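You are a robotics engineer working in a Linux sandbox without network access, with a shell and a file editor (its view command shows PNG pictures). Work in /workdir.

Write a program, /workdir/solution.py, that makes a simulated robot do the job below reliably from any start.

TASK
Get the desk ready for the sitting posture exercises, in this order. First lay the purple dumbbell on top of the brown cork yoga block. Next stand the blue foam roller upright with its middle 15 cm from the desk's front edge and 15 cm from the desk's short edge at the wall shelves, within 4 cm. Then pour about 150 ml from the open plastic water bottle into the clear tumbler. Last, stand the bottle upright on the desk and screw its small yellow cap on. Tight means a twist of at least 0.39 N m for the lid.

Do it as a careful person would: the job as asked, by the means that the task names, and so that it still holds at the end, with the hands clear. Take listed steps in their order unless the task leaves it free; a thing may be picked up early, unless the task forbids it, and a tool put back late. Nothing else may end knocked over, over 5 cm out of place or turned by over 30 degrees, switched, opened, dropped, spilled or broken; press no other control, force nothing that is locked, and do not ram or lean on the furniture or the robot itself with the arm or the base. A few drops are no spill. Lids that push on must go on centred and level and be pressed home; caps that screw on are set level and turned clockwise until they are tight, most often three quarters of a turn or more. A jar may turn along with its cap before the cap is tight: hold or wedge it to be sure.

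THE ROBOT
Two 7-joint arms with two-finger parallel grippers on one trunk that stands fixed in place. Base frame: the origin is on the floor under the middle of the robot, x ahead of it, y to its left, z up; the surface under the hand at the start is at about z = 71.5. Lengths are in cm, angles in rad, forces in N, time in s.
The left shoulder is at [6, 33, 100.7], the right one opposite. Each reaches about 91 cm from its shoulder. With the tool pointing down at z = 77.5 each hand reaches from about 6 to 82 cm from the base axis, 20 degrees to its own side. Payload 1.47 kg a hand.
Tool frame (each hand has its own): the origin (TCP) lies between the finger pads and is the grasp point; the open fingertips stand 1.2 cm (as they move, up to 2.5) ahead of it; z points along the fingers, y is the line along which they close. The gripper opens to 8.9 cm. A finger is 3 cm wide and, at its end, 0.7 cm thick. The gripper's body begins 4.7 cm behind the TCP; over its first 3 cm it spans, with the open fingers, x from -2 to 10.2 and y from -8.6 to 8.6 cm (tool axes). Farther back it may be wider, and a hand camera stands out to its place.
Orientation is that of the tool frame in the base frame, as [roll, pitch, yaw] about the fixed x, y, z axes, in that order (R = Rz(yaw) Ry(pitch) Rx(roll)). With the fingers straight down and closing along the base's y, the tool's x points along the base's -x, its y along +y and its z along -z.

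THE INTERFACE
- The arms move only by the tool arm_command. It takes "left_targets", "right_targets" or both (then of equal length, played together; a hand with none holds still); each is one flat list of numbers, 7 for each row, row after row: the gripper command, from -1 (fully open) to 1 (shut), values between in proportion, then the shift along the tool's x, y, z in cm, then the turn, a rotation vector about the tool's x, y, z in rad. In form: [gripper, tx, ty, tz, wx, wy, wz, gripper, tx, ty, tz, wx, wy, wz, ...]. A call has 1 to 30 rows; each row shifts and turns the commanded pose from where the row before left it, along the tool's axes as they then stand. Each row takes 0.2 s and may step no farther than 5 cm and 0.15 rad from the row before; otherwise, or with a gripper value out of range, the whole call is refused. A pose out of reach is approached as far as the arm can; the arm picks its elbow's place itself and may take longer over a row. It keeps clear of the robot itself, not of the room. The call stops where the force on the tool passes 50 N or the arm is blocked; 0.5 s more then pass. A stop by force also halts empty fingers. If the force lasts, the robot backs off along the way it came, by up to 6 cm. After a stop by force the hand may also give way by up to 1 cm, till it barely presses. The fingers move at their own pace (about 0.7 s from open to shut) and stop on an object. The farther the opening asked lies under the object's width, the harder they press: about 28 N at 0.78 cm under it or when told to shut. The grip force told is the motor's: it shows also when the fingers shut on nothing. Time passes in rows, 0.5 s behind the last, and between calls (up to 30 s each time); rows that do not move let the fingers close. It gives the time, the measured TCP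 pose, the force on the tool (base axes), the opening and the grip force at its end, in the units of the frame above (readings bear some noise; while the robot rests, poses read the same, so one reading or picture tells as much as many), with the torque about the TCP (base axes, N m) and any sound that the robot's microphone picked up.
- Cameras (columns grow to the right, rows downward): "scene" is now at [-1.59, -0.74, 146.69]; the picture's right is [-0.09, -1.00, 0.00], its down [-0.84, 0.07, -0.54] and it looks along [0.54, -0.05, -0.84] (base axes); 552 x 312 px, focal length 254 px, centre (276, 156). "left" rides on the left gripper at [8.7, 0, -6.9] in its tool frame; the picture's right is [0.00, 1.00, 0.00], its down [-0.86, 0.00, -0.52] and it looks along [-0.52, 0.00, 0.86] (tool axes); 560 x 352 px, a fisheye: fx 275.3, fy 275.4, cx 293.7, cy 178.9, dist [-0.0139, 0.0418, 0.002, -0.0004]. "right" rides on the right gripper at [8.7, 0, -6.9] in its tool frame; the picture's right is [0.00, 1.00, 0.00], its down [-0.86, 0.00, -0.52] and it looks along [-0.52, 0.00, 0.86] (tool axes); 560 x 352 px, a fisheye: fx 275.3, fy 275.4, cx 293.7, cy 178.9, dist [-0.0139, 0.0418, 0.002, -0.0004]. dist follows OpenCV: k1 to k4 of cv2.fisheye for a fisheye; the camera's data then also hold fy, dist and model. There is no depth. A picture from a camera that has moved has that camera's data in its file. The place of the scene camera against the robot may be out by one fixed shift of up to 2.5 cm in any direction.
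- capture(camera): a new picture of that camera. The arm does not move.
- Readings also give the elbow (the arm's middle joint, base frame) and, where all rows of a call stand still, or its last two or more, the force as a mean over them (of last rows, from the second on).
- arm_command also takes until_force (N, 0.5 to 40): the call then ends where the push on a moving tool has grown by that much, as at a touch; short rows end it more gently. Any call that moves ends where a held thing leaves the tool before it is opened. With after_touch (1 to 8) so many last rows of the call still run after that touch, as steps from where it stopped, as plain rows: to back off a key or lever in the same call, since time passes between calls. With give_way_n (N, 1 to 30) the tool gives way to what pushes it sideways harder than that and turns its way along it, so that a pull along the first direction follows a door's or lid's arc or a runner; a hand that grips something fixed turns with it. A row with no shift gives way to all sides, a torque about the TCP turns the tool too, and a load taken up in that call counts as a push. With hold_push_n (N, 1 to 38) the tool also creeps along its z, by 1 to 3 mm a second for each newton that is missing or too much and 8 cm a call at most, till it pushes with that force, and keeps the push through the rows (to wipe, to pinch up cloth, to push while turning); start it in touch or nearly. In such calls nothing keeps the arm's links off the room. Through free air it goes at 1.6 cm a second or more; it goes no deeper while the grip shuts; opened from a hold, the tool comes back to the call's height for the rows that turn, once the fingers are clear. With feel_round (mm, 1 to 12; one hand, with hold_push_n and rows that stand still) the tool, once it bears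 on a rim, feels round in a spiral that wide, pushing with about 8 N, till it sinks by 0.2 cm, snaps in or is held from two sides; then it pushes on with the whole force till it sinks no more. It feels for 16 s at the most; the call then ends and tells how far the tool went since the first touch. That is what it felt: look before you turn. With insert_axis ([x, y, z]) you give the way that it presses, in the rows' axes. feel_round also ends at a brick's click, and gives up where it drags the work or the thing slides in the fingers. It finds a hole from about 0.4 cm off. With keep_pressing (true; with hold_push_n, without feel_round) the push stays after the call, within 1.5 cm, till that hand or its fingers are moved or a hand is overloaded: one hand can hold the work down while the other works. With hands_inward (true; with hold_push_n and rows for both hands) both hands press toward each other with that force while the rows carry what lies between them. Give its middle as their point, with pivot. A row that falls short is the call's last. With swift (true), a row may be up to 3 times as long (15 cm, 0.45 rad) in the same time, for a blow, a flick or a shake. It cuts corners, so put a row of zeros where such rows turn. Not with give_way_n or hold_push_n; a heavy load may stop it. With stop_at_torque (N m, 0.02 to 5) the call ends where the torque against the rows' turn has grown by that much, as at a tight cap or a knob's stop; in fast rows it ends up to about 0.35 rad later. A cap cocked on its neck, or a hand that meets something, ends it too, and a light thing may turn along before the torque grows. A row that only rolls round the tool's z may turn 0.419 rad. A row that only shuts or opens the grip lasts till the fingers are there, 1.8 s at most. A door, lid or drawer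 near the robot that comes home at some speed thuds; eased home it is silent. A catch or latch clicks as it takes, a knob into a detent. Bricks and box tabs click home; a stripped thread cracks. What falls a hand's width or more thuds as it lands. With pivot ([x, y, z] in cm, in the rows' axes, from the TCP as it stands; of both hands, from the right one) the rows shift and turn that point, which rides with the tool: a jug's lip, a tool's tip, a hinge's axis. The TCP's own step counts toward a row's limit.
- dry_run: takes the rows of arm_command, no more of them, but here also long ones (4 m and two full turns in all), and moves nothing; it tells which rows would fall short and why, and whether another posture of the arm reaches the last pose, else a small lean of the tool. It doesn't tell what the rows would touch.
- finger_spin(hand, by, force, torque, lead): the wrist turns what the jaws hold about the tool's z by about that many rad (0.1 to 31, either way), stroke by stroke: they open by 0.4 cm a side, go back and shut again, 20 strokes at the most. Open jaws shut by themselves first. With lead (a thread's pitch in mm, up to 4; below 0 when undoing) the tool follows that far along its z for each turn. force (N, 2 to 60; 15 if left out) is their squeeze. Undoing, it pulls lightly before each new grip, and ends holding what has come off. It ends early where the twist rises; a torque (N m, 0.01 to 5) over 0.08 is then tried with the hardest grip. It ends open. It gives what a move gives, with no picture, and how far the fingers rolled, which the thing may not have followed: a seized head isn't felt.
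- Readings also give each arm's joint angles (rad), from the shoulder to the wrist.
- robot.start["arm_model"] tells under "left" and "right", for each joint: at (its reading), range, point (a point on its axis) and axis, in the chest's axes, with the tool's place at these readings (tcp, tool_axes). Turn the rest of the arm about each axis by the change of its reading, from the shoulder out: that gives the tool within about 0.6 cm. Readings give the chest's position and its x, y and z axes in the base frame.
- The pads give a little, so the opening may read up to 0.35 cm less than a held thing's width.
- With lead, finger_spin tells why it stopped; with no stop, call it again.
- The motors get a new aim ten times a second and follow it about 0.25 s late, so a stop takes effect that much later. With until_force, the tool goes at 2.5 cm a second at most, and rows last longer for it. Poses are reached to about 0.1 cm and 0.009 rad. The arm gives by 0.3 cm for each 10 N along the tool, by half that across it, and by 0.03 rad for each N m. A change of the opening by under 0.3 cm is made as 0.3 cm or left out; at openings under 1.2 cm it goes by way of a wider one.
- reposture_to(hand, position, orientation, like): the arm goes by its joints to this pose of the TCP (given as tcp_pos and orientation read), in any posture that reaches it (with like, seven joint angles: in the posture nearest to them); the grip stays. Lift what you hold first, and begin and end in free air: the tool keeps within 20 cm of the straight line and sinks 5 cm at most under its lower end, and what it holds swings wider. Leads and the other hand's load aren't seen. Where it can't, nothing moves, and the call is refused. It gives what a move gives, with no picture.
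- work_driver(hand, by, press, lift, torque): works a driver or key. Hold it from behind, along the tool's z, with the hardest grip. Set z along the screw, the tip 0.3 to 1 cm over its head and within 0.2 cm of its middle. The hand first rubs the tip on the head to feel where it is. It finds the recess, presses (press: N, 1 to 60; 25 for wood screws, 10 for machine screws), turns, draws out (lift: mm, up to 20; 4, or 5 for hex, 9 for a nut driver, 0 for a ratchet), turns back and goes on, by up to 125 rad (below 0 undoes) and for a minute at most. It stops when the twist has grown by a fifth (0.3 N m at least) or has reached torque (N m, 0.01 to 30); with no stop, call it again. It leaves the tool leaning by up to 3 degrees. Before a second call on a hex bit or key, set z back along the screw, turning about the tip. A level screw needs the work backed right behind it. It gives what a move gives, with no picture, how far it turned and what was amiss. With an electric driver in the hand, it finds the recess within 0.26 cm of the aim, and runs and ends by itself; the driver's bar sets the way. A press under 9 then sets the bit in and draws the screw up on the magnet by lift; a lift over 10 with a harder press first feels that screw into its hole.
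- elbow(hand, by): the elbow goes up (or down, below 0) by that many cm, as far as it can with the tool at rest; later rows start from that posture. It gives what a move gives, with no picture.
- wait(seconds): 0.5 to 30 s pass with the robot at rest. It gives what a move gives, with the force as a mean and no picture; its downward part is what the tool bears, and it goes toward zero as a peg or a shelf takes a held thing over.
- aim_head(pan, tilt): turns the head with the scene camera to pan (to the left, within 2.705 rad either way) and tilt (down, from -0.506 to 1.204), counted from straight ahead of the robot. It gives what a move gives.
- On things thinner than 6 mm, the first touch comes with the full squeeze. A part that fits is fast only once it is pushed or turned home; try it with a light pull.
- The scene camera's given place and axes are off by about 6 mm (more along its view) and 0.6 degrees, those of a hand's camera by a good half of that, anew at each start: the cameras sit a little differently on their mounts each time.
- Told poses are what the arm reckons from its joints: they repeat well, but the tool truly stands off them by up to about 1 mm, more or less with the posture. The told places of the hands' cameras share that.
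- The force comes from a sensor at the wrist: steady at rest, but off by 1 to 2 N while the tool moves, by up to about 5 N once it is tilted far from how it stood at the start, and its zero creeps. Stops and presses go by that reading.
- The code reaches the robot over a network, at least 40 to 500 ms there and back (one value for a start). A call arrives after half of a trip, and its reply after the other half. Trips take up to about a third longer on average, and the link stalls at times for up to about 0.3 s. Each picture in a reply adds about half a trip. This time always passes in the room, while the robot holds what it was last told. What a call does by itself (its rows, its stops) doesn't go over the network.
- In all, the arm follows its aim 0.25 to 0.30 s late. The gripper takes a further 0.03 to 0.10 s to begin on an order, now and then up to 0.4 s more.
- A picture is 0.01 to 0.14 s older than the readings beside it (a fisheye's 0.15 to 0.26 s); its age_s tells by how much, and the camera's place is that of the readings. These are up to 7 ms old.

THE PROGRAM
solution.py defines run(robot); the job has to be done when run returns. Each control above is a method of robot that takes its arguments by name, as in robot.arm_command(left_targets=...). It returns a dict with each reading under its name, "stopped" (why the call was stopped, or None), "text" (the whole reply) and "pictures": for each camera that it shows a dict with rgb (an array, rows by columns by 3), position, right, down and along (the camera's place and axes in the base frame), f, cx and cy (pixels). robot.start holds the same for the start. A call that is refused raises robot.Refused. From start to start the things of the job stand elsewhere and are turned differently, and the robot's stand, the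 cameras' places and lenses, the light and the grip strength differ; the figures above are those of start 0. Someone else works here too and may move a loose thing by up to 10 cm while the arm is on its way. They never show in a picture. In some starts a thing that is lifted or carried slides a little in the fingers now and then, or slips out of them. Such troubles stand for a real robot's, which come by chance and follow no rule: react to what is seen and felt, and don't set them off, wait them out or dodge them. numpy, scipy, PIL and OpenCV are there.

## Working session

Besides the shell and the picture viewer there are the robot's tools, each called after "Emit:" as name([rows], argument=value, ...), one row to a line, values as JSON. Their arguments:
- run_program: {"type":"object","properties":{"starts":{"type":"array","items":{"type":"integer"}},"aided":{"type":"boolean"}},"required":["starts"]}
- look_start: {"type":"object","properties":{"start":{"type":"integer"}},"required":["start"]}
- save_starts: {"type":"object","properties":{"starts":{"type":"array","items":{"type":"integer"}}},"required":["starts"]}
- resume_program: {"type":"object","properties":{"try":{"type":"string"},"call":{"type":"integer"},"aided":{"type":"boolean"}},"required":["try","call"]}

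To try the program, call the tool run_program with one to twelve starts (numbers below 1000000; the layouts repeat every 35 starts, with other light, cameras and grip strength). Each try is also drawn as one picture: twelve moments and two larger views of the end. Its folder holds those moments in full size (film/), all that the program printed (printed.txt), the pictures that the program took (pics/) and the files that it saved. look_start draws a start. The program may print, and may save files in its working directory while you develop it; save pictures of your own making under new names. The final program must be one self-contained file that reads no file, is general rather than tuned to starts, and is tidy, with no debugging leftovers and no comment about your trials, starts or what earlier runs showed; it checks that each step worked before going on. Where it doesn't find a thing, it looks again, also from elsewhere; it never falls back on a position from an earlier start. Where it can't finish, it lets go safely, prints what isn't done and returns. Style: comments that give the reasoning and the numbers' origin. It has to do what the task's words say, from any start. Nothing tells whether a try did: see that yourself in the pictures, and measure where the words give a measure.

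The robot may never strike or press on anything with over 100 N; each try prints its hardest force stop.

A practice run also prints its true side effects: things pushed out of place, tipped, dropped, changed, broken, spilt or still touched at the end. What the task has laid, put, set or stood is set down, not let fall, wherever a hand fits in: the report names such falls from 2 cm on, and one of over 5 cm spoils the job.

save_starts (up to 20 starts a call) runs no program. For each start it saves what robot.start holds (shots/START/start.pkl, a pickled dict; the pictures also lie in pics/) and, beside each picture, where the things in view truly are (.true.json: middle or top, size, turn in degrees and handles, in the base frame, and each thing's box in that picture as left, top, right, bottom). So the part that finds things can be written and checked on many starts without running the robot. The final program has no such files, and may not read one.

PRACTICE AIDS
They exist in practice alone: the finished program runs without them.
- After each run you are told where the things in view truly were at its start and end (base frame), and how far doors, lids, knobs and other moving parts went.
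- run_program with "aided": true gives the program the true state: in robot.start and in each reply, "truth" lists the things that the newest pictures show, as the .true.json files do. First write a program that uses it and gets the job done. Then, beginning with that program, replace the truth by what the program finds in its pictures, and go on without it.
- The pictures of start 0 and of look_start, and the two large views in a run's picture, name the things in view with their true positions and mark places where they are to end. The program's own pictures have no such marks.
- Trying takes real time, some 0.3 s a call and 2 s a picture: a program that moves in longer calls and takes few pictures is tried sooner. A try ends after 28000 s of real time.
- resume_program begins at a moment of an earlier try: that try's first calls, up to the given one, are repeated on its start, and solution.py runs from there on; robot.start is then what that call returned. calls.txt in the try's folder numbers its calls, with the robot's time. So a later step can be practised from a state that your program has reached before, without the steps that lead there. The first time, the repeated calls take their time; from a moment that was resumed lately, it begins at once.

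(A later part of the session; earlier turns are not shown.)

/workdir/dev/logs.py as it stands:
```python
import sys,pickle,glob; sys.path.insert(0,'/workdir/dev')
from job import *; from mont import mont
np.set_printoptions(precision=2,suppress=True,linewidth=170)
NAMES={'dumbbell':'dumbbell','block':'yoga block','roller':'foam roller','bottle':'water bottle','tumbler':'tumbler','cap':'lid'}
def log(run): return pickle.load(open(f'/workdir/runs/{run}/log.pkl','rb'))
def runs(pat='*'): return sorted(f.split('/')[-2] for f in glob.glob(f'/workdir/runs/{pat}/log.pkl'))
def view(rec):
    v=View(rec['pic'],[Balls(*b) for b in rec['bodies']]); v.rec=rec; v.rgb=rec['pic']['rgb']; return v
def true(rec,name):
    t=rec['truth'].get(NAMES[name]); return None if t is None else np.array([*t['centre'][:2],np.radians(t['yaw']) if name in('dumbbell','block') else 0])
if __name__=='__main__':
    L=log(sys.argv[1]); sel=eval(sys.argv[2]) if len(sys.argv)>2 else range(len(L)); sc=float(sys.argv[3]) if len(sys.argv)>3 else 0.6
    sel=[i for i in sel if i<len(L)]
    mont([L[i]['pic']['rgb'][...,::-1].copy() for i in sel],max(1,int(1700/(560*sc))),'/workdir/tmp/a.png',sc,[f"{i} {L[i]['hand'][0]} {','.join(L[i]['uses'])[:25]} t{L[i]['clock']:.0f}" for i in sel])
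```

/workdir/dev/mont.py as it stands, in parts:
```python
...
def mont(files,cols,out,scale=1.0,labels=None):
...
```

Emit:
run_program(starts=[1,2,4,5,6,9,10,11], aided=true)

```text
start 1: the program ran to its end; ended at 532 s after 285 calls; force stops 0; side effects: none; picture: runs/025_start1/film.png
truly, at the start (base frame, cm): dumbbell middle [44.2, 0.1, 74.1], turned -163.0 degrees; yoga block middle [74.1, 35.4, 75.2], turned -137.0 degrees; foam roller middle [45.7, 15.3, 86.5], turned -99.0 degrees; desk top [66.5, -30.0, 71.5], turned -90.0 degrees; water bottle middle [45.8, -10.5, 82.1], turned -88.0 degrees; tumbler middle [33.7, -44.8, 76.1], turned 41.0 degrees; massage ball middle [61.0, 12.0, 75.2], turned -90.0 degrees; start key middle [55.7, -19.5, 75.1], slid to -0.0 (shut 0.0, open 0.2); massage ball middle [61.0, 4.0, 75.2], turned -90.0 degrees; timer dial middle [57.4, -11.6, 75.9], turned to 0.0 degrees (shut 0.0, open 270.0); ball tray middle [61.0, 8.0, 73.0], turned -90.0 degrees; stretch timer middle [57.0, -15.0, 73.3], turned -90.0 degrees; hourglass middle [68.5, -25.5, 77.7], turned -90.0 degrees; lid middle [29.0, -5.0, 72.1], turned -90.0 degrees; resistance tube grip middle [69.8, 14.6, 72.8], turned -90.0 degrees
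truly, at the end (base frame, cm): dumbbell middle [75.4, 36.1, 81.6], turned -137.0 degrees; yoga block middle [74.1, 35.4, 75.2], turned -137.0 degrees; foam roller middle [39.5, 30.5, 86.5], turned -89.0 degrees; desk top [66.5, -30.0, 71.5], turned -90.0 degrees; water bottle middle [46.2, -13.7, 82.1], turned -81.0 degrees; tumbler middle [33.7, -44.8, 76.1], turned 41.0 degrees; lid middle [46.2, -13.7, 92.5], turned 12.0 degrees; timer dial middle [57.4, -11.6, 75.9], turned to 0.0 degrees (shut 0.0, open 270.0); start key middle [55.7, -19.5, 75.1], slid to -0.0 (shut 0.0, open 0.2); stretch timer middle [57.0, -15.0, 73.3], turned -90.0 degrees; massage ball middle [61.0, 4.0, 75.2], turned -90.0 degrees; massage ball middle [61.0, 12.0, 75.2], turned -90.0 degrees; ball tray middle [61.0, 8.0, 73.0], turned -90.0 degrees; hourglass middle [68.5, -25.5, 77.7], turned -90.0 degrees; resistance tube grip middle [69.8, 14.6, 72.8], turned -90.0 degrees; resistance tube middle [78.8, 0.7, 72.1]
truly, parts that move: start key slides from 0 (shut) to 2 (open) mm: -0 at the start, -0 to -0 on the way, -0 at the end; timer dial turns from 0 (shut) to 270 (open) degrees: 0 at the start, 0 to 0 on the way, 0 at the end; left pedal turns from 0 (shut) to 360 (open) degrees: -0 at the start, -0 to -0 on the way, -0 at the end; brake knob turns from 0 (shut) to 180 (open) degrees: 0 at the start, 0 to 0 on the way, 0 at the end; pedal crank turns from 0 (shut) to 360 (open) degrees: 0 at the start, 0 to 0 on the way, 0 at the end
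pour: the tumbler is not in sight; trying again
screw 3.7 True the twist at the wrist rose to the torque asked for
The job is done.

start 2: the program ran to its end; ended at 583 s after 323 calls; force stops 0; side effects: none; picture: runs/025_start2/film.png
truly, at the start (base frame, cm): dumbbell middle [39.5, 8.1, 74.1], turned -3.0 degrees; yoga block middle [82.9, 38.1, 75.2], turned -8.0 degrees; foam roller middle [41.6, 27.3, 86.5], turned 46.0 degrees; desk top [71.5, -25.0, 71.5], turned -90.0 degrees; water bottle middle [35.3, -14.6, 82.1], turned 100.0 degrees; tumbler middle [41.4, -32.3, 76.1], turned 17.0 degrees; hourglass middle [73.5, -20.5, 77.7], turned -90.0 degrees; start key middle [60.7, -14.5, 75.1], slid to -0.0 (shut 0.0, open 0.2); face cloth middle [71.1, -42.1, 71.8], its own corners [[55.6, -26.3, 71.8], [55.3, -56.5, 71.8], [85.7, -57.3, 71.8], [85.9, -27.1, 71.8]], 100% lying open; lid middle [34.0, 0.0, 72.1], turned -90.0 degrees; stretch timer middle [62.0, -10.0, 73.3], turned -90.0 degrees; timer dial middle [62.5, -6.5, 75.9], turned to 0.0 degrees (shut 0.0, open 270.0); left pedal middle [72.0, -68.8, 89.6], turned to -0.0 degrees (shut 0.0, open 360.0)
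truly, at the end (base frame, cm): dumbbell middle [84.6, 38.2, 81.6], turned -8.0 degrees; yoga block middle [82.9, 38.1, 75.2], turned -8.0 degrees; foam roller middle [43.4, 34.7, 86.5], turned 51.0 degrees; desk top [71.5, -25.0, 71.5], turned -90.0 degrees; water bottle middle [48.9, -12.6, 82.1], turned -180.0 degrees; tumbler middle [41.4, -32.3, 76.1], turned 17.0 degrees; lid middle [48.9, -12.6, 92.5], turned -164.0 degrees; timer dial middle [62.5, -6.5, 75.9], turned to 0.0 degrees (shut 0.0, open 270.0); start key middle [60.7, -14.5, 75.1], slid to -0.0 (shut 0.0, open 0.2); stretch timer middle [62.0, -10.0, 73.3], turned -90.0 degrees; massage ball middle [66.0, 9.0, 75.2], turned -90.0 degrees; massage ball middle [66.0, 17.0, 75.2], turned -90.0 degrees; ball tray middle [66.0, 13.0, 73.0], turned -90.0 degrees; hourglass middle [73.5, -20.5, 77.7], turned -90.0 degrees
truly, parts that move: start key slides from 0 (shut) to 2 (open) mm: -0 at the start, -0 to -0 on the way, -0 at the end; timer dial turns from 0 (shut) to 270 (open) degrees: 0 at the start, 0 to 0 on the way, 0 at the end; left pedal turns from 0 (shut) to 360 (open) degrees: -0 at the start, -0 to -0 on the way, -0 at the end
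lay_dumbbell: the block is not in sight; trying again
lay_dumbbell: the dumbbell is no longer where it was; trying again
screw 12.008 False None
screw 1.1 True the twist at the wrist rose to the torque asked for
The job is done.

start 4: the program ran to its end; ended at 460 s after 188 calls; force stops 0; side effects: none; picture: runs/025_start4/film.png
truly, at the start (base frame, cm): dumbbell middle [37.0, 3.0, 74.1], turned 0.0 degrees; yoga block middle [55.3, 36.1, 75.2], turned 103.0 degrees; foam roller middle [37.0, 15.0, 86.5], turned -90.0 degrees; desk top [66.5, -30.0, 71.5], turned -90.0 degrees; water bottle middle [31.6, -13.2, 82.1], turned 121.0 degrees; tumbler middle [42.2, -15.9, 76.1], turned 75.0 degrees; start key middle [55.7, -19.5, 75.1], slid to -0.0 (shut 0.0, open 0.2); timer dial middle [57.4, -11.6, 75.9], turned to 0.0 degrees (shut 0.0, open 270.0); stretch timer middle [57.0, -15.0, 73.3], turned -90.0 degrees; lid middle [29.0, -5.0, 72.1], turned -90.0 degrees; hourglass middle [68.5, -25.5, 77.7], turned -90.0 degrees; massage ball middle [61.0, 4.0, 75.2], turned -90.0 degrees
truly, at the end (base frame, cm): dumbbell middle [54.6, 36.4, 81.6], turned 97.0 degrees; yoga block middle [55.3, 36.1, 75.2], turned 103.0 degrees; foam roller middle [39.3, 31.0, 86.5], turned -89.0 degrees; desk top [66.5, -30.0, 71.5], turned -90.0 degrees; water bottle middle [31.6, -13.2, 82.1], turned 121.0 degrees; tumbler middle [42.2, -15.9, 76.1], turned 75.0 degrees
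truly, parts that move: start key slides from 0 (shut) to 2 (open) mm: -0 at the start, -0 to -0 on the way, -0 at the end; timer dial turns from 0 (shut) to 270 (open) degrees: 0 at the start, 0 to 0 on the way, 0 at the end; left pedal turns from 0 (shut) to 360 (open) degrees: -0 at the start, -0 to -0 on the way, -0 at the end
pour: no clear way on for the right arm; trying again
pour: no clear way on for the right arm; trying again
pour: no clear way on for the right arm; trying again
pour: no clear way on for the right arm; trying again
pour: no clear way on for the right arm; trying again
Stopped: five attempts failed. Not done: the water is not poured; the cap is not screwed on.

start 5: the program ran to its end; ended at 518 s after 266 calls; force stops 0; side effects: none; picture: runs/025_start5/film.png
truly, at the start (base frame, cm): dumbbell middle [42.0, 3.0, 74.1], turned 0.0 degrees; yoga block middle [81.4, 29.4, 75.2], turned 175.0 degrees; foam roller middle [37.6, 18.6, 86.5], turned 56.0 degrees; desk top [71.5, -30.0, 71.5], turned -90.0 degrees; water bottle middle [42.8, -17.7, 82.1], turned -3.0 degrees; tumbler middle [46.9, -44.0, 76.1], turned 80.0 degrees; start key middle [60.7, -19.5, 75.1], slid to -0.0 (shut 0.0, open 0.2); hourglass middle [73.5, -25.5, 77.7], turned -90.0 degrees; lid middle [34.0, -5.0, 72.1], turned -90.0 degrees; timer dial middle [62.5, -11.5, 75.9], turned to 0.0 degrees (shut 0.0, open 270.0); stretch timer middle [62.0, -15.0, 73.3], turned -90.0 degrees; face cloth middle [71.1, -47.1, 71.8], its own corners [[55.6, -31.3, 71.8], [55.3, -61.5, 71.8], [85.7, -62.3, 71.8], [85.9, -32.1, 71.8]], 100% lying open; massage ball middle [66.0, 12.0, 75.2], turned -90.0 degrees; massage ball middle [66.0,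 4.0, 75.2], turned -90.0 degrees
truly, at the end (base frame, cm): dumbbell middle [45.2, -6.1, 74.1], turned -2.0 degrees; yoga block middle [81.4, 29.4, 75.2], turned 175.0 degrees; foam roller middle [37.6, 18.6, 86.5], turned 56.0 degrees; desk top [71.5, -30.0, 71.5], turned -90.0 degrees; water bottle middle [42.8, -17.7, 82.1], turned -3.0 degrees; tumbler middle [46.9, -44.0, 76.1], turned 80.0 degrees
truly, parts that move: start key slides from 0 (shut) to 2 (open) mm: -0 at the start, -0 to -0 on the way, -0 at the end; timer dial turns from 0 (shut) to 270 (open) degrees: 0 at the start, 0 to 0 on the way, 0 at the end; left pedal turns from 0 (shut) to 360 (open) degrees: -0 at the start, -0 to -0 on the way, -0 at the end; spray bottle trigger turns from 0 (shut) to 20 (open) degrees: -0 at the start, -0 to -0 on the way, -0 at the end
lay_dumbbell: the block is not in sight; trying again
lay_dumbbell: the block is not in sight; trying again
lay_dumbbell: the block is not in sight; trying again
lay_dumbbell: the block is not in sight; trying again
lay_dumbbell: the block is not in sight; trying again
Stopped: five attempts failed. Not done: the dumbbell is not on the block; the roller is not in its place; the water is not poured; the cap is not screwed on.

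start 6: the program ran to its end; ended at 529 s after 350 calls; force stops 0; side effects: none; picture: runs/025_start6/film.png
truly, at the start (base frame, cm): dumbbell middle [37.0, -2.0, 74.1], turned 0.0 degrees; yoga block middle [72.3, 29.7, 75.2], turned 120.0 degrees; foam roller middle [40.6, 16.1, 86.5], turned -88.0 degrees; desk top [66.5, -35.0, 71.5], turned -90.0 degrees; water bottle middle [36.2, -13.0, 82.1], turned -148.0 degrees; tumbler middle [40.0, -30.4, 76.1], turned 127.0 degrees; lid middle [29.0, -10.0, 72.1], turned -90.0 degrees; timer dial middle [57.5, -16.5, 75.9], turned to 0.0 degrees (shut 0.0, open 270.0); start key middle [55.7, -24.5, 75.1], slid to -0.0 (shut 0.0, open 0.2); stretch timer middle [57.0, -20.0, 73.3], turned -90.0 degrees
truly, at the end (base frame, cm): dumbbell middle [72.7, 29.9, 81.6], turned 118.0 degrees; yoga block middle [72.3, 29.7, 75.2], turned 120.0 degrees; foam roller middle [39.1, 24.7, 86.5], turned -95.0 degrees; desk top [66.5, -35.0, 71.5], turned -90.0 degrees; water bottle middle [31.4, -27.1, 82.1], turned -114.0 degrees; tumbler middle [40.0, -30.4, 76.1], turned 127.0 degrees; lid middle [31.4, -27.1, 92.5], turned -4.0 degrees; start key middle [55.7, -24.5, 75.1], slid to -0.0 (shut 0.0, open 0.2)
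truly, parts that move: timer dial turns from 0 (shut) to 270 (open) degrees: 0 at the start, 0 to 0 on the way, 0 at the end; start key slides from 0 (shut) to 2 (open) mm: -0 at the start, -0 to -0 on the way, -0 at the end
pour: the tumbler has been moved; trying again
screw 4.346 True the twist at the wrist rose to the torque asked for
The job is done.

start 9: the program ran to its end; ended at 451 s after 280 calls; force stops 0; side effects: none; picture: runs/025_start9/film.png
truly, at the start (base frame, cm): dumbbell middle [50.6, -2.4, 74.1], turned 1.0 degrees; yoga block middle [78.8, 32.1, 75.2], turned 179.0 degrees; foam roller middle [43.7, 20.3, 86.5], turned -80.0 degrees; desk top [71.5, -30.0, 71.5], turned -90.0 degrees; water bottle middle [46.6, -14.0, 82.1], turned -97.0 degrees; tumbler middle [33.9, -43.1, 76.1], turned 129.0 degrees; start key middle [60.7, -19.5, 75.1], slid to -0.0 (shut 0.0, open 0.2); hourglass middle [73.5, -25.5, 77.7], turned -90.0 degrees; timer dial middle [62.5, -11.5, 75.9], turned to 0.0 degrees (shut 0.0, open 270.0); stretch timer middle [62.0, -15.0, 73.3], turned -90.0 degrees; face cloth middle [71.1, -47.1, 71.8], its own corners [[55.6, -31.3, 71.8], [55.3, -61.5, 71.8], [85.7, -62.3, 71.8], [85.9, -32.1, 71.8]], 100% lying open; lid middle [34.0, -5.0, 72.1], turned -90.0 degrees
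truly, at the end (base frame, cm): dumbbell middle [79.7, 32.6, 81.6], turned -167.0 degrees; yoga block middle [78.8, 32.1, 75.2], turned 179.0 degrees; foam roller middle [43.3, 29.7, 86.5], turned -69.0 degrees; desk top [71.5, -30.0, 71.5], turned -90.0 degrees; water bottle middle [46.8, -19.7, 82.1], turned -126.0 degrees; tumbler middle [33.9, -43.1, 76.1], turned 129.0 degrees; lid middle [46.8, -19.7, 92.5], turned -8.0 degrees; timer dial middle [62.5, -11.5, 75.9], turned to 0.0 degrees (shut 0.0, open 270.0); start key middle [60.7, -19.5, 75.1], slid to -0.0 (shut 0.0, open 0.2); stretch timer middle [62.0, -15.0, 73.3], turned -90.0 degrees; massage ball middle [66.0, 4.0, 75.2], turned -90.0 degrees; massage ball middle [66.0, 12.0, 75.2], turned -90.0 degrees; ball tray middle [66.0, 8.0, 73.0], turned -90.0 degrees; hourglass middle [73.5, -25.5, 77.7], turned -90.0 degrees
truly, parts that move: start key slides from 0 (shut) to 2 (open) mm: -0 at the start, -0 to -0 on the way, -0 at the end; timer dial turns from 0 (shut) to 270 (open) degrees: 0 at the start, 0 to 0 on the way, 0 at the end; left pedal turns from 0 (shut) to 360 (open) degrees: -0 at the start, -0 to -0 on the way, -0 at the end
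screw 3.91 True the twist at the wrist rose to the torque asked for
The job is done.

start 10: the program ran to its end; ended at 500 s after 363 calls; force stops 0; side effects: none; picture: runs/025_start10/film.png
truly, at the start (base frame, cm): dumbbell middle [33.4, 1.7, 74.1], turned 0.0 degrees; yoga block middle [76.4, 30.5, 75.2], turned 5.0 degrees; foam roller middle [42.7, 18.9, 86.5], turned 44.0 degrees; desk top [66.5, -30.0, 71.5], turned -90.0 degrees; water bottle middle [41.6, -7.0, 82.1], turned 179.0 degrees; tumbler middle [35.5, -18.0, 76.1], turned 179.0 degrees; lid middle [29.0, -5.0, 72.1], turned -90.0 degrees; timer dial middle [57.4, -11.6, 75.9], turned to 0.0 degrees (shut 0.0, open 270.0); start key middle [55.7, -19.5, 75.1], slid to -0.0 (shut 0.0, open 0.2); stretch timer middle [57.0, -15.0, 73.3], turned -90.0 degrees
truly, at the end (base frame, cm): dumbbell middle [76.9, 30.7, 81.6], turned 8.0 degrees; yoga block middle [76.4, 30.5, 75.2], turned 5.0 degrees; foam roller middle [38.8, 30.6, 86.5], turned 38.0 degrees; desk top [66.5, -30.0, 71.5], turned -90.0 degrees; water bottle middle [44.9, -7.7, 82.1], turned -160.0 degrees; tumbler middle [35.5, -18.0, 76.1], turned 179.0 degrees; lid middle [44.9, -7.7, 92.5], turned 6.0 degrees; massage ball middle [61.0, 4.0, 75.2], turned -90.0 degrees; timer dial middle [57.4, -11.6, 75.9], turned to 0.0 degrees (shut 0.0, open 270.0); massage ball middle [61.0, 12.0, 75.2], turned -90.0 degrees; ball tray middle [61.0, 8.0, 73.0], turned -90.0 degrees; stretch timer middle [57.0, -15.0, 73.3], turned -90.0 degrees; start key middle [55.7, -19.5, 75.1], slid to -0.0 (shut 0.0, open 0.2); resistance tube grip middle [69.8, 14.6, 72.8], turned -90.0 degrees; hourglass middle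 [68.5, -25.5, 77.7], turned -90.0 degrees; resistance tube middle [78.8, 0.7, 72.1]
truly, parts that move: timer dial turns from 0 (shut) to 270 (open) degrees: 0 at the start, 0 to 0 on the way, 0 at the end; start key slides from 0 (shut) to 2 (open) mm: -0 at the start, -0 to -0 on the way, -0 at the end
pour: the tumbler has been moved; trying again
screw 4.555 True the twist at the wrist rose to the torque asked for
The job is done.

start 11: the program ran to its end; ended at 418 s after 263 calls; force stops 0; side effects: none; picture: runs/025_start11/film.png
truly, at the start (base frame, cm): dumbbell middle [38.4, -2.0, 74.1], turned -167.0 degrees; yoga block middle [65.6, 29.3, 75.2], turned -2.0 degrees; foam roller middle [30.8, 13.4, 86.5], turned 31.0 degrees; desk top [66.5, -35.0, 71.5], turned -90.0 degrees; water bottle middle [35.2, -14.8, 82.1], turned -89.0 degrees; tumbler middle [31.0, -40.5, 76.1], turned 99.0 degrees; start key middle [55.7, -24.5, 75.1], slid to -0.0 (shut 0.0, open 0.2); timer dial middle [57.4, -16.6, 75.9], turned to 0.0 degrees (shut 0.0, open 270.0); stretch timer middle [57.0, -20.0, 73.3], turned -90.0 degrees; lid middle [29.0, -10.0, 72.1], turned -90.0 degrees; hourglass middle [68.5, -30.5, 77.7], turned -90.0 degrees; massage ball middle [61.0, -1.0, 75.2], turned -90.0 degrees
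truly, at the end (base frame, cm): dumbbell middle [67.0, 29.5, 81.6], turned -4.0 degrees; yoga block middle [65.6, 29.3, 75.2], turned -2.0 degrees; foam roller middle [38.7, 25.6, 86.5], turned 31.0 degrees; desk top [66.5, -35.0, 71.5], turned -90.0 degrees; water bottle middle [45.1, -19.6, 82.1], turned -35.0 degrees; tumbler middle [31.0, -40.5, 76.1], turned 99.0 degrees; lid middle [45.1, -19.6, 92.5], turned 2.0 degrees; timer dial middle [57.4, -16.6, 75.9], turned to 0.0 degrees (shut 0.0, open 270.0); start key middle [55.7, -24.5, 75.1], slid to -0.0 (shut 0.0, open 0.2); stretch timer middle [57.0, -20.0, 73.3], turned -90.0 degrees; massage ball middle [61.0, -1.0, 75.2], turned -90.0 degrees; massage ball middle [61.0, 7.0, 75.2], turned -90.0 degrees; ball tray middle [61.0, 3.0, 73.0], turned -90.0 degrees; hourglass middle [68.5, -30.5, 77.7], turned -90.0 degrees; resistance tube grip middle [69.8, 9.6, 72.8], turned -90.0 degrees
truly, parts that move: start key slides from 0 (shut) to 2 (open) mm: -0 at the start, -0 to -0 on the way, -0 at the end; timer dial turns from 0 (shut) to 270 (open) degrees: 0 at the start, 0 to 0 on the way, 0 at the end
lay_dumbbell: the hand does not bear the dumbbell; trying again
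screw 3.927 True the twist at the wrist rose to the torque asked for
The job is done.
```

```bash
cd /workdir; cat > dev/sy.sh <<'E'
#!/bin/bash
# condensed say.txt
for r in "$@"; do echo "##### $r"; grep -v -E '^\[[0-9]+\] (tilt|weight)|changed by as much|twist at the wrist rose to the torque asked for$' /workdir/runs/$r/say.txt | cut -c1-150; done
E
chmod +x dev/sy.sh; dev/sy.sh 025_start1 025_start2 025_start4 025_start5
```

```text
##### 025_start1
[12] == lay_dumbbell
[22] faces rolled 0 true tilt 0 # 4 
[49] prepared LayDumbbell left cost 7.1 gap 0.4 [ -0.01  -0.08  -0.12  -1.01   0.     5.22 -14.13   0.43]
[50] adapt LayDumbbell None [ -0.13  -0.08  -0.06  -0.94   0.08   4.72 -15.67   0.  ]
[54] adapt LayDumbbell near [ -0.13  -0.08  -0.06  -0.84   0.05   3.65 -13.53   0.  ]
[67] took dumbbell width 2.87 unloaded 0.49
[86] lowered to 0.51
[94] == stand_roller
[103] prepared StandRoller left cost 1.1 gap 2.5 [-0.82  0.02  0.18 -0.84  1.96  0.01 -0.05]
[116] took roller width 1.96 unloaded 0.12
[138] lowered to -0.08
[145] == pour
[187] prepared Pour left cost 10.7 gap 0.3 [-1.2   0.3  -0.33  1.64 -6.03 -0.31]
[187] NOT FOUND tumbler [15]
PRINT pour: the tumbler is not in sight; trying again
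[212] NOT FOUND block [16, 17, 18, 19]
[212] WRONG dumbbell [16, 17, 18, 19] [ 1.01  0.61 -0.39]
[254] prepared Pour left cost 11.3 gap 0.4 [-1.08  0.3  -0.47  1.63  4.63  2.27]
[259] adapt Pour near [-1.08  0.3  -0.48  1.67  4.17  4.6 ]
[276] took bottle width 6.0 unloaded 0.33 label 6.2 0.36
[280] adapt Pour via [-1.08  0.3  -0.4   1.55  1.92  3.42]
[329] WEIGHED 0 -2.685 0.13
[398] WEIGHED 147 -1.249 0.18
[398] adapt StandBottle None [20.9  23.71  0.59  2.13 -6.23]
[420] lowered to 0.06
[427] == screw_cap_on
[440] prepared HoldBottle left cost 2.2 gap 1.8 [-0.92  0.45]
[459] took bottle width 6.0 unloaded 0.21 label 6.3 0.32
[476] took cap width 3.13 unloaded 0.0
[487] lowered to -0.03
[487] seat lip z 0.62
[489] seat above z 1.22 cap-bottle [ 0.14  0.01 -0.  ] z 94.1 in hand [0.39 0.08 1.88] tilts 1 0
[492] lowered to -0.01
[492] seat lowered z -0.04 cap-bottle [0. 0. 0.] z 92.8 in hand [0.38 0.05 1.92] tilts 0 0
PRINT The job is done.
##### 025_start2
[12] == lay_dumbbell
[21] faces rolled 0 true tilt 0 # 4 
[42] prepared LayDumbbell left cost 4.3 gap 2.2 [  0.48  -0.15   0.33   0.7    0.06   7.11 -13.18   0.  ]
[57] took dumbbell width 2.87 unloaded 0.84
[71] NOT FOUND block [8, 9]
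PRINT lay_dumbbell: the block is not in sight; trying again
[122] faces rolled 0 true tilt 0 # 15 
[144] prepared LayDumbbell left cost 4.2 gap 2.2 [  0.17  -0.09   0.31   0.14   0.01  13.79 -13.06   0.1 ]
[152] moved? dumbbell True 18 [36.69  7.39  3.07] [36.7   7.2  -0.09]
PRINT lay_dumbbell: the dumbbell is no longer where it was; trying again
[186] faces rolled 0 true tilt 0 # 24 
[206] prepared LayDumbbell left cost 4.3 gap 2.2 [ 0.77 -0.23  0.31  0.75 -0.01  4.64 -5.59  0.  ]
[221] took dumbbell width 2.87 unloaded 0.39
[237] lowered to 2.75
[244] == stand_roller
[259] prepared StandRoller left cost 1.0 gap 2.5 [-1.84  0.32  0.12  0.59  0.1   0.   -0.01]
[271] took roller width 2.09 unloaded -0.3
[285] lowered to 0.0
[292] == pour
[318] prepared Pour left cost 3.2 gap 1.7 [-1.54  0.45  0.5   1.46  4.24  1.81]
[335] took bottle width 6.09 unloaded -1.27 label 7.05 0.16
[344] slid 0.55 45
[369] WEIGHED 0 -5.044 0.18
[373] slid -0.15 51
[376] slid 0.55 53
[430] WEIGHED 143 -3.831 0.17
[430] adapt StandBottle None [17.43 12.95  0.94  2.58  4.78]
[445] lowered to -0.01
[452] == screw_cap_on
[469] prepared HoldBottle left cost 2.8 gap 1.7 [-1.03  0.43]
[486] took bottle width 5.92 unloaded -1.23 label 6.55 0.27
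[500] took cap width 3.13 unloaded 0.1
[510] lowered to -0.06
[510] seat lip z 0.59
[512] seat above z 1.17 cap-bottle [-0.07  0.07  0.  ] z 94.4 in hand [-0.08 -0.07  1.53] tilts 0 0
[514] lowered to 0.32
[514] seat lowered z 0.26 cap-bottle [-0.14  0.14  0.  ] z 93.5 in hand [-0.11 -0.05  1.52] tilts 0 0
PRINT screw 12.008 False None
PRINT The job is done.
##### 025_start4
[12] NOT FOUND cap [0, 1, 2, 3]
[12] == lay_dumbbell
[20] NOT FOUND cap [4]
[24] NOT FOUND cap [4, 5]
[28] NOT FOUND cap [5, 6]
[34] NOT FOUND cap [6, 7]
[49] faces rolled 0 true tilt 0 # 9 
[72] prepared LayDumbbell left cost 6.6 gap 1.2 [  0.1    0.43   0.18   1.02  -0.01   1.15 -20.     0.  ]
[73] adapt LayDumbbell None [  0.14   0.44   0.21   0.3   -0.06   2.52 -16.51   0.  ]
[91] took dumbbell width 2.89 unloaded -0.24
[104] WRONG block [13, 14] [-0.2  -1.68 -0.29]
[110] lowered to 0.07
[117] == stand_roller
[133] prepared StandRoller left cost 1.0 gap 2.5 [ 0.29 -0.64  0.06 -0.72  1.48 -0.03 -0.03]
[146] took roller width 1.97 unloaded 0.06
[169] lowered to 0.1
[176] == pour
[202] prepared Pour right cost 2.3 gap 2.1 [-1.18  0.44 -0.8   1.37 -0.66  2.41]
[206] WRONG bottle [22] [ 6.39 -0.96  0.  ]
PRINT pour: no clear way on for the right arm; trying again
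[225] NOT FOUND block [23, 24, 25, 26]
[225] NOT FOUND cap [23, 24, 25, 26]
[262] prepared Pour right cost 2.4 gap 2.1 [-1.18  0.44 -0.72  1.38  1.14  0.26]
[266] WRONG bottle [30] [ 6.26 -0.88  0.  ]
PRINT pour: no clear way on for the right arm; trying again
[286] NOT FOUND block [31, 32, 33, 34]
[286] NOT FOUND cap [31, 32, 33, 34]
[320] prepared Pour right cost 2.4 gap 2.1 [-1.13  0.47 -0.65  1.37 -1.6   1.17]
[324] WRONG bottle [38] [ 6.11 -1.32  0.  ]
PRINT pour: no clear way on for the right arm; trying again
[342] NOT FOUND block [39, 40, 41, 42]
[342] NOT FOUND cap [39, 40, 41, 42]
[374] prepared Pour right cost 2.4 gap 2.1 [-1.11  0.46 -0.52  1.38 -0.52  0.29]
[378] WRONG bottle [46] [ 6.01 -1.53  0.  ]
PRINT pour: no clear way on for the right arm; trying again
[397] NOT FOUND block [47, 48, 49, 50]
[397] NOT FOUND cap [47, 48, 49, 50]
[404] NOT FOUND cap [51]
[408] NOT FOUND cap [51, 52]
[437] prepared Pour right cost 2.2 gap 2.1 [-1.27  0.46 -0.43  1.37  0.39 -2.02]
[441] WRONG bottle [56] [6.86 0.12 0.  ]
PRINT pour: no clear way on for the right arm; trying again
[459] NOT FOUND block [57, 58, 59, 60]
[459] NOT FOUND cap [57, 58, 59, 60]
PRINT Stopped: five attempts failed. Not done: the water is not poured; the cap is not screwed on.
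##### 025_start5
[11] == lay_dumbbell
[20] faces rolled 0 true tilt 0 # 4 
[35] prepared LayDumbbell left cost 4.0 gap 2.2 [ 0.3   0.3   0.21  2.91 -0.04  1.78  3.26  3.24]
[50] took dumbbell width 2.88 unloaded 0.41
[64] NOT FOUND block [8, 9]
PRINT lay_dumbbell: the block is not in sight; trying again
[112] MOVED dumbbell [44.14 -0.35  0.01] [47.5  -7.5  -0.02]
[131] faces rolled 0 true tilt 0 # 17 
[157] prepared LayDumbbell left cost 3.0 gap 2.2 [ 0.44 -0.02  0.27  2.67  0.07 -0.74  5.61  0.  ]
[172] took dumbbell width 2.85 unloaded 0.22
[187] NOT FOUND block [21, 22]
PRINT lay_dumbbell: the block is not in sight; trying again
[223] WRONG dumbbell [24, 25, 26, 27] [ 1.06 -0.37 -1.29]
[232] WRONG dumbbell [28] [ 0.81 -1.19 -5.59]
[232] faces rolled 0 true tilt 14 # 28 
REFUSED reposture_to it found no way there; nothing moved
[257] prepared LayDumbbell left cost 3.9 gap 1.9 [ -0.62  -0.09  -0.2    1.08   0.06   0.31 -10.14   0.09]
[271] took dumbbell width 3.08 unloaded 0.25
[283] NOT FOUND block [32, 33]
PRINT lay_dumbbell: the block is not in sight; trying again
[333] faces rolled 0 true tilt 0 # 39 
[354] prepared LayDumbbell left cost 5.1 gap 1.2 [-0.19 -0.03 -0.19 -0.14 -0.03  4.21 -3.97  0.08]
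[369] took dumbbell width 2.85 unloaded 0.2
[381] NOT FOUND block [43, 44]
PRINT lay_dumbbell: the block is not in sight; trying again
[432] faces rolled 0 true tilt 0 # 50 
[452] prepared LayDumbbell left cost 5.5 gap 1.2 [-0.42 -0.   -0.19 -0.46 -0.09  1.44 -7.05  0.89]
[453] adapt LayDumbbell None [-0.21  0.01 -0.21 -0.16 -0.11  2.52 -6.28  0.  ]
[467] took dumbbell width 2.85 unloaded 0.01
[480] NOT FOUND block [54, 55]
PRINT lay_dumbbell: the block is not in sight; trying again
[518] NOT FOUND block [57, 58, 59, 60]
PRINT Stopped: five attempts failed. Not done: the dumbbell is not on the block; the roller is not in its place; the water is not poured; the cap is n
```

```bash
cd /workdir; dev/sy.sh 025_start6 025_start9 025_start10 025_start11; grep -h -E 'WEIGHED' runs/025*/say.txt | paste - -
```

```text
##### 025_start6
[9] == lay_dumbbell
[20] faces rolled 0 true tilt 0 # 4 
[39] prepared LayDumbbell left cost 6.0 gap 0.7 [ 0.24  0.03 -0.01  0.83 -0.07  5.76 -5.36  0.  ]
[40] adapt LayDumbbell None [ 0.2   0.07  0.05  1.06 -0.04  6.7  -7.44  0.  ]
[54] took dumbbell width 2.84 unloaded 0.08
[71] lowered to 0.15
[77] == stand_roller
[95] prepared StandRoller left cost 1.1 gap 2.5 [ 0.2   0.09 -0.14  0.6  -0.84  0.02  0.02]
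[105] took roller width 1.96 unloaded -0.3
[118] lowered to 0.13
[125] == pour
[152] prepared Pour left cost 3.2 gap 1.9 [-1.62  0.46  0.92  1.38  0.78  0.25]
[169] took bottle width 6.08 unloaded -0.91 label 6.55 0.26
[200] WEIGHED 0 -4.251 0.21
[209] moved? tumbler None 37 [ 39.77 -30.51   0.  ] [ 40.  -30.4   0. ]
[210] moved? tumbler None 38 [ 39.77 -30.51   0.  ] [ 40.  -30.4   0. ]
[211] moved? tumbler None 39 [ 39.77 -30.51   0.  ] [ 40.  -30.4   0. ]
[212] moved? tumbler None 40 [ 39.77 -30.51   0.  ] [ 40.  -30.4   0. ]
[213] moved? tumbler None 41 [ 39.77 -30.51   0.  ] [ 40.  -30.4   0. ]
[214] moved? tumbler None 42 [ 39.77 -30.51   0.  ] [ 40.  -30.4   0. ]
[215] moved? tumbler True 43 [ 39.77 -30.51   0.  ] [ 40.  -30.4   0. ]
[241] WEIGHED 0 -3.834 0.08
PRINT pour: the tumbler has been moved; trying again
[302] prepared Pour right cost 2.7 gap 2.0 [-1.36  0.46 -0.38  1.36  0.95 -0.11]
[318] took bottle width 6.08 unloaded 0.15 label 6.15 0.34
[344] WEIGHED 0 -2.787 0.08
[364] moved? tumbler None 77 [ 40.02 -30.15   0.  ] [ 40.  -30.4   0. ]
[392] WEIGHED 140 -2.091 0.12
[392] adapt StandBottle None [2.63 1.81 0.26 0.31 0.86]
[401] lowered to 0.09
[406] == screw_cap_on
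[446] prepared HoldBottle right cost 7.8 gap 0.5 [0.67 0.4 ]
[446] adapt HoldBottle None [0.64 0.41]
[462] took bottle width 6.08 unloaded 0.26 label 6.2 0.25
[478] took cap width 3.17 unloaded 0.23
[487] lowered to 0.02
[487] seat lip z 0.67
[489] seat above z 1.21 cap-bottle [-0.2  -0.11 -0.  ] z 94.0 in hand [ 0.11 -0.05  1.97] tilts 1 0
[491] lowered to 0.01
[491] seat lowered z 0.03 cap-bottle [-0.06 -0.08 -0.  ] z 92.8 in hand [ 0.13 -0.07  1.99] tilts 0 0
PRINT The job is done.
##### 025_start9
[12] == lay_dumbbell
[22] faces rolled 0 true tilt 0 # 4 
[43] prepared LayDumbbell left cost 3.1 gap 2.2 [ 0.43  0.04  0.19  1.9   0.21  5.57 -3.41  0.18]
[59] took dumbbell width 2.85 unloaded 0.07
[78] lowered to 0.03
[85] == stand_roller
[107] prepared StandRoller left cost 1.0 gap 2.5 [-2.24  0.33  0.13  0.52  1.04 -0.01 -0.01]
[119] took roller width 2.0 unloaded 0.0
[134] lowered to 0.15
[141] == pour
[181] prepared Pour left cost 5.5 gap 1.2 [ 0.62  0.43 -0.91 -1.57  0.65 -5.07]
[200] took bottle width 6.05 unloaded -0.05 label 6.1 0.19
[206] slid -0.55 23
[244] WEIGHED 0 -4.043 0.11
[251] slid -0.05 39
[315] WEIGHED 158 -2.796 0.17
[315] adapt StandBottle None [ 2.29 18.96  0.43  0.03 -6.69]
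[318] slid -0.5 62
[328] lowered to 0.09
[335] == screw_cap_on
[351] prepared HoldBottle left cost 3.1 gap 1.9 [-1.17  0.47]
[369] took bottle width 6.08 unloaded -0.22 label 6.2 0.26
[387] took cap width 3.12 unloaded -0.08
[392] WRONG bottle [75] [ 3.24 -3.7   0.  ]
[394] MOVED bottle [ 50.04 -23.5    0.  ] [ 46.8 -19.8   0. ]
[397] WRONG bottle [77] [ 5.81 -6.87  0.  ]
[402] lowered to -0.87
[404] MOVED bottle [ 52.61 -26.67   0.  ] [ 46.8 -19.8   0. ]
[410] lowered to -0.02
[410] seat lip z 0.63
[412] seat above z 1.24 cap-bottle [ 0.14  0.14 -0.  ] z 94.1 in hand [-0.07  0.03  1.9 ] tilts 0 0
[415] lowered to 0.65
[415] seat lowered z 0.63 cap-bottle [ 0.14  0.14 -0.  ] z 93.4 in hand [-0.07 -0.02  1.99] tilts 0 0
   [420] arm_command stopped in row 3 (right hand): it sank and bears again, or is held from two sides; the com
[420] seat felt z 0.00 cap-bottle [0. 0. 0.] z 92.8 in hand [-0.11  0.    1.96] tilts 0 0
PRINT The job is done.
##### 025_start10
[9] == lay_dumbbell
[19] faces rolled 0 true tilt 0 # 4 
[39] prepared LayDumbbell left cost 5.0 gap 1.2 [-0.13 -0.03 -0.15  0.5   0.02  3.32 -9.5   0.32]
[40] adapt LayDumbbell None [-0.23  0.02 -0.12  0.95  0.05  1.54 -8.76  0.  ]
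[44] adapt LayDumbbell near [-0.23  0.02 -0.12  0.96  0.02  3.53 -7.55  0.  ]
[55] took dumbbell width 2.83 unloaded 0.14
[72] lowered to 0.01
[78] == stand_roller
[90] prepared StandRoller left cost 1.2 gap 2.5 [ 1.24 -0.37 -0.1   0.77 -1.23  0.04  0.01]
[100] took roller width 2.09 unloaded 0.08
[117] lowered to 0.18
[124] == pour
[150] prepared Pour left cost 4.1 gap 1.4 [-1.5   0.4   0.01  1.52 -5.   -1.86]
[166] took bottle width 5.93 unloaded 0.13 label 6.2 0.26
[168] moved? tumbler None 22 [ 35.93 -17.87   0.  ] [ 35.5 -18.    0. ]
[170] moved? tumbler None 24 [ 35.93 -17.87   0.  ] [ 35.5 -18.    0. ]
[172] moved? tumbler None 26 [ 35.93 -17.87   0.  ] [ 35.5 -18.    0. ]
[174] moved? tumbler None 28 [ 35.93 -17.87   0.  ] [ 35.5 -18.    0. ]
[175] moved? tumbler None 30 [ 35.93 -17.87   0.  ] [ 35.5 -18.    0. ]
[196] WEIGHED 0 -3.050 0.19
[196] moved? tumbler None 32 [ 35.93 -17.87   0.  ] [ 35.5 -18.    0. ]
[199] moved? tumbler None 34 [ 35.93 -17.87   0.  ] [ 35.5 -18.    0. ]
[204] moved? tumbler None 37 [ 35.93 -17.87   0.  ] [ 35.5 -18.    0. ]
[206] moved? tumbler None 38 [ 35.93 -17.87   0.  ] [ 35.5 -18.    0. ]
[207] moved? tumbler None 39 [ 35.93 -17.87   0.  ] [ 35.5 -18.    0. ]
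[208] moved? tumbler True 40 [ 35.93 -17.87   0.  ] [ 35.5 -18.    0. ]
[233] WEIGHED 0 -2.898 0.18
PRINT pour: the tumbler has been moved; trying again
[262] NOT FOUND cap [42, 43, 44, 45]
[269] NOT FOUND cap [46]
[274] NOT FOUND cap [46, 47]
[304] prepared Pour left cost 4.9 gap 1.4 [-1.19  0.47 -0.01  1.46 -0.26 -3.41]
[319] took bottle width 5.95 unloaded 0.42 label 6.25 0.25
[346] WEIGHED 0 -2.831 0.12
[400] WEIGHED 151 -1.343 0.21
[400] adapt StandBottle None [17.48  1.34  0.3  -3.5  -1.12]
[412] lowered to 0.06
[418] == screw_cap_on
[430] prepared HoldBottle left cost 2.2 gap 1.6 [-1.21  0.45]
[445] took bottle width 6.0 unloaded 0.6 label 6.25 0.32
[458] took cap width 3.12 unloaded 0.0
[466] lowered to -0.02
[466] seat lip z 0.63
[468] seat above z 1.23 cap-bottle [-0.08  0.06 -0.  ] z 94.0 in hand [-0.27 -0.    1.99] tilts 1 0
[470] lowered to 0.03
[470] seat lowered z 0.01 cap-bottle [0.06 0.08 0.  ] z 92.8 in hand [-0.18 -0.02  1.97] tilts 0 0
PRINT The job is done.
##### 025_start11
[10] == lay_dumbbell
[22] faces rolled 0 true tilt 0 # 4 
[38] prepared LayDumbbell left cost 3.4 gap 2.2 [ 0.05  0.22  0.31  1.7  -0.08  3.42  2.02  0.  ]
[53] took dumbbell width 2.88 unloaded -0.1
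PRINT lay_dumbbell: the hand does not bear the dumbbell; trying again
[100] faces rolled 0 true tilt 0 # 13 
[100] == stand_roller
[113] prepared StandRoller left cost 1.1 gap 2.5 [ 2.21  0.21 -0.01 -1.13  0.22  0.   -0.  ]
[125] took roller width 2.09 unloaded 0.66
[142] lowered to 0.06
[149] == pour
[188] prepared Pour left cost 12.2 gap 0.4 [-1.34  0.3  -0.19  1.63  2.24  1.93]
[189] adapt Pour None [-1.41  0.3  -0.14  1.64  0.84  2.48]
[207] took bottle width 6.01 unloaded -0.12 label 6.6 0.18
[210] adapt Pour via [-1.41  0.3  -0.1   1.58 -0.61  3.42]
[244] WEIGHED 0 -4.275 0.15
[301] WEIGHED 147 -3.075 0.11
[301] adapt StandBottle None [20.87 12.14  1.04  8.13  5.65]
[317] lowered to 0.32
[324] == screw_cap_on
[341] prepared HoldBottle left cost 2.3 gap 1.8 [-0.9   0.46]
[358] took bottle width 6.08 unloaded 0.46 label 6.55 0.36
[373] took cap width 3.12 unloaded -0.38
[384] lowered to -0.09
[384] seat lip z 0.56
[386] seat above z 1.13 cap-bottle [0. 0. 0.] z 94.1 in hand [0.35 0.04 1.79] tilts 0 1
[388] lowered to -0.11
[388] seat lowered z -0.20 cap-bottle [0. 0. 0.] z 92.8 in hand [0.34 0.03 1.76] tilts 0 0
PRINT The job is done.
[329] WEIGHED 0 -2.685 0.13	[398] WEIGHED 147 -1.249 0.18
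[196] WEIGHED 0 -3.050 0.19	[233] WEIGHED 0 -2.898 0.18
[346] WEIGHED 0 -2.831 0.12	[400] WEIGHED 151 -1.343 0.21
[244] WEIGHED 0 -4.275 0.15	[301] WEIGHED 147 -3.075 0.11
[369] WEIGHED 0 -5.044 0.18	[430] WEIGHED 143 -3.831 0.17
[200] WEIGHED 0 -4.251 0.21	[241] WEIGHED 0 -3.834 0.08
[344] WEIGHED 0 -2.787 0.08	[392] WEIGHED 140 -2.091 0.12
[244] WEIGHED 0 -4.043 0.11	[315] WEIGHED 158 -2.796 0.17
```

```bash
cd /workdir; cat > dev/pics.py <<'E'
"""python3 dev/pics.py scale run:i,j run:k ..."""
import sys; sys.path.insert(0,'/workdir/dev')
from logs import *
sc=float(sys.argv[1]); ims=[];tags=[]
for a in sys.argv[2:]:
    r,ids=a.split(':'); L=log(r)
    for i in eval('['+ids+']'): ims.append(L[i]['pic']['rgb'][...,::-1].copy()); tags.append(f"{r[4:]} {i} {L[i]['hand'][0]} {','.join(L[i]['uses'])[:20]}")
mont(ims,max(1,int(1700/(560*sc))),'/workdir/tmp/a.png',sc,tags)
E
python3 dev/pics.py 0.75 025_start2:8,9,28,29 025_start5:8,9,21,22,32,33,43,44
```

```text
(no output)
```

View /workdir/tmp/a.png

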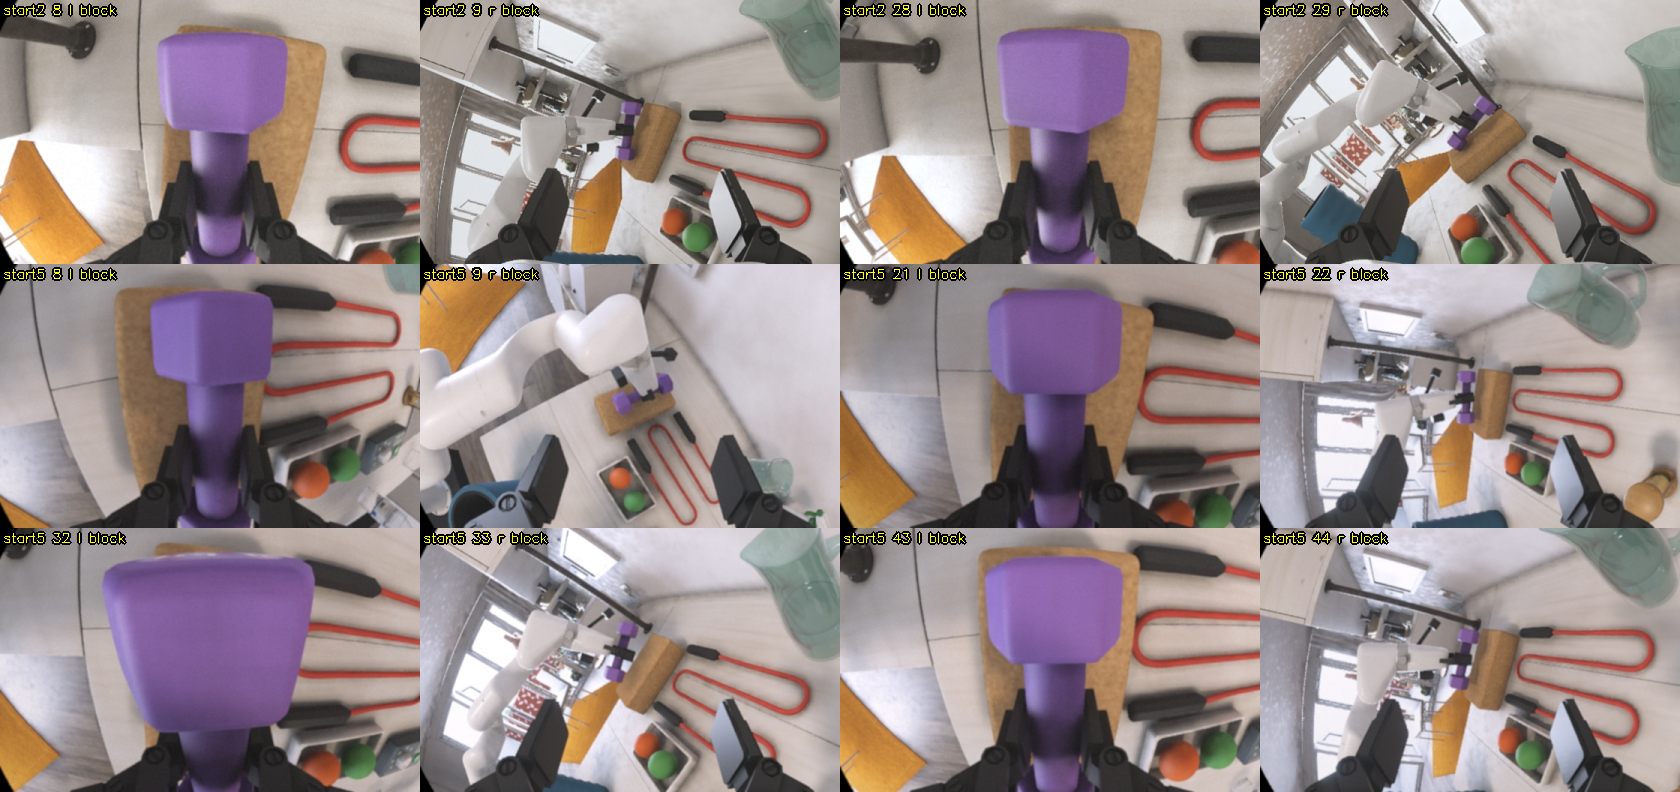

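```bash
cd /workdir; cat dev/pt.py; python3 dev/pics.py 0.75 025_start1:15 025_start4:0,2,22 025_start6:36,38,41,43 025_start10:22,34,40 025_start9:75; grep -E 'tilt' runs/025_start6/say.txt | head -12
```

```text
"""Perception against the truth in logged runs: pt.py PATTERN [names]"""
from logs import *; import time
def room_for(rec,corner):
    r=Room(); r.corner=corner; r.at={k:v.copy() for k,v in rec['at'].items()}; r.bell_floor=rec['floor']; return r
def one(run,names):
    L=log(run); top=L[3]['truth']['desk']['top']; corner=np.array((top[0]-42.5,top[1]+75)); out=[]
    def test(n,views,room,near,tag):
        t=time.time(); at=FINDERS[n](views,room,near); q=None
        if n in('bottle','tumbler'): q=find_ring.best
        tr=true(views[-1].rec,n)
        if tr is None: tr=next((true(x,n) for x in L if true(x,n) is not None),np.zeros(3))
        e=None if at is None else np.r_[at[:2]-tr[:2],np.degrees(wrap(at[2]-tr[2],np.pi))]
        out.append((n,tag,run,views[-1].rec['i'],e,q,time.time()-t)); return at
    V=[view(x) for x in L[:4]]
    if 'corner' in names:
        t=time.time(); c=find_desk_corner(V); out.append(('corner','survey',run,3,None if c is None else np.r_[c-corner,0],None,time.time()-t))
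    room=Room(); room.corner=corner
    for n in FINDERS:
        if n in names:
            at=test(n,V,room,None,'survey')
        if true(L[3],n) is not None: room.at[n]=true(L[3],n)
    for rec in L[4:]:
        for n in set(rec['uses'])&set(FINDERS)&set(names):
            test(n,[view(rec)],room_for(rec,corner),rec['at'].get(n),rec['tag'][:6]+' '+rec['hand'][0])
    return out
if __name__=='__main__':
    from multiprocessing import Pool
    names=sys.argv[2].split(',') if len(sys.argv)>2 and sys.argv[2]!='all' else ['corner',*FINDERS]
    cv2.setNumThreads(1)
    with Pool(2) as p: R=sum(p.starmap(one,[(r,names) for r in runs(sys.argv[1])]),[])
    for key in sorted({(r[0],r[1]) for r in R}):
        rs=[r for r in R if (r[0],r[1])==key]; ok=[r for r in rs if r[4] is not None]
        E=np.array([r[4] for r in ok]).reshape(-1,3); d=norm(E[:,:2]); qs=[r[5] for r in ok if r[5] is not None]
        print(key,len(rs),'none',len(rs)-len(ok),*(('med %.2f max %.2f yaw %.1f'%(np.median(d),d.max(),np.abs(E[:,2]).max()),) if len(ok) else ()),'q',np.percentile(qs,[0,10,50]) if qs else '','t %.1f'%max(r[6] for r in rs))
        for r in rs:
            if r[4] is None or norm(r[4][:2])>(1.0 if key[0]!='block' else 1.5) or abs(r[4][2])>6: print('      ',r[2],r[3],r[4],r[5])
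[20] faces rolled 0 true tilt 0 # 4 
[209] tilt 79.4 ml 0 flow 0.0 level [3.46 0.01] # 37
[210] tilt 80.5 ml 0 flow 0.0 level [3.78 0.01] # 38
[211] tilt 81.7 ml 0 flow 0.0 level [3.7  0.01] # 39
[212] tilt 82.8 ml 0 flow 0.0 level [2.34 0.01] # 40
[213] tilt 84.0 ml 0 flow 0.0 level [3.9  0.01] # 41
[214] tilt 85.1 ml 0 flow 0.0 level [1.02 0.01] # 42
[353] tilt 81.5 ml 38 flow 13.6 level [2.14 0.07] # 67
[354] tilt 82.6 ml 38 flow 0.0 level [2.1  0.06] # 68
[355] tilt 83.8 ml 38 flow 0.0 level [2.1  0.06] # 69
[356] tilt 84.9 ml 40 flow 1.6 level [2.18 0.05] # 70
[358] tilt 86.1 ml 45 flow 4.4 level [2.3  0.06] # 71
```

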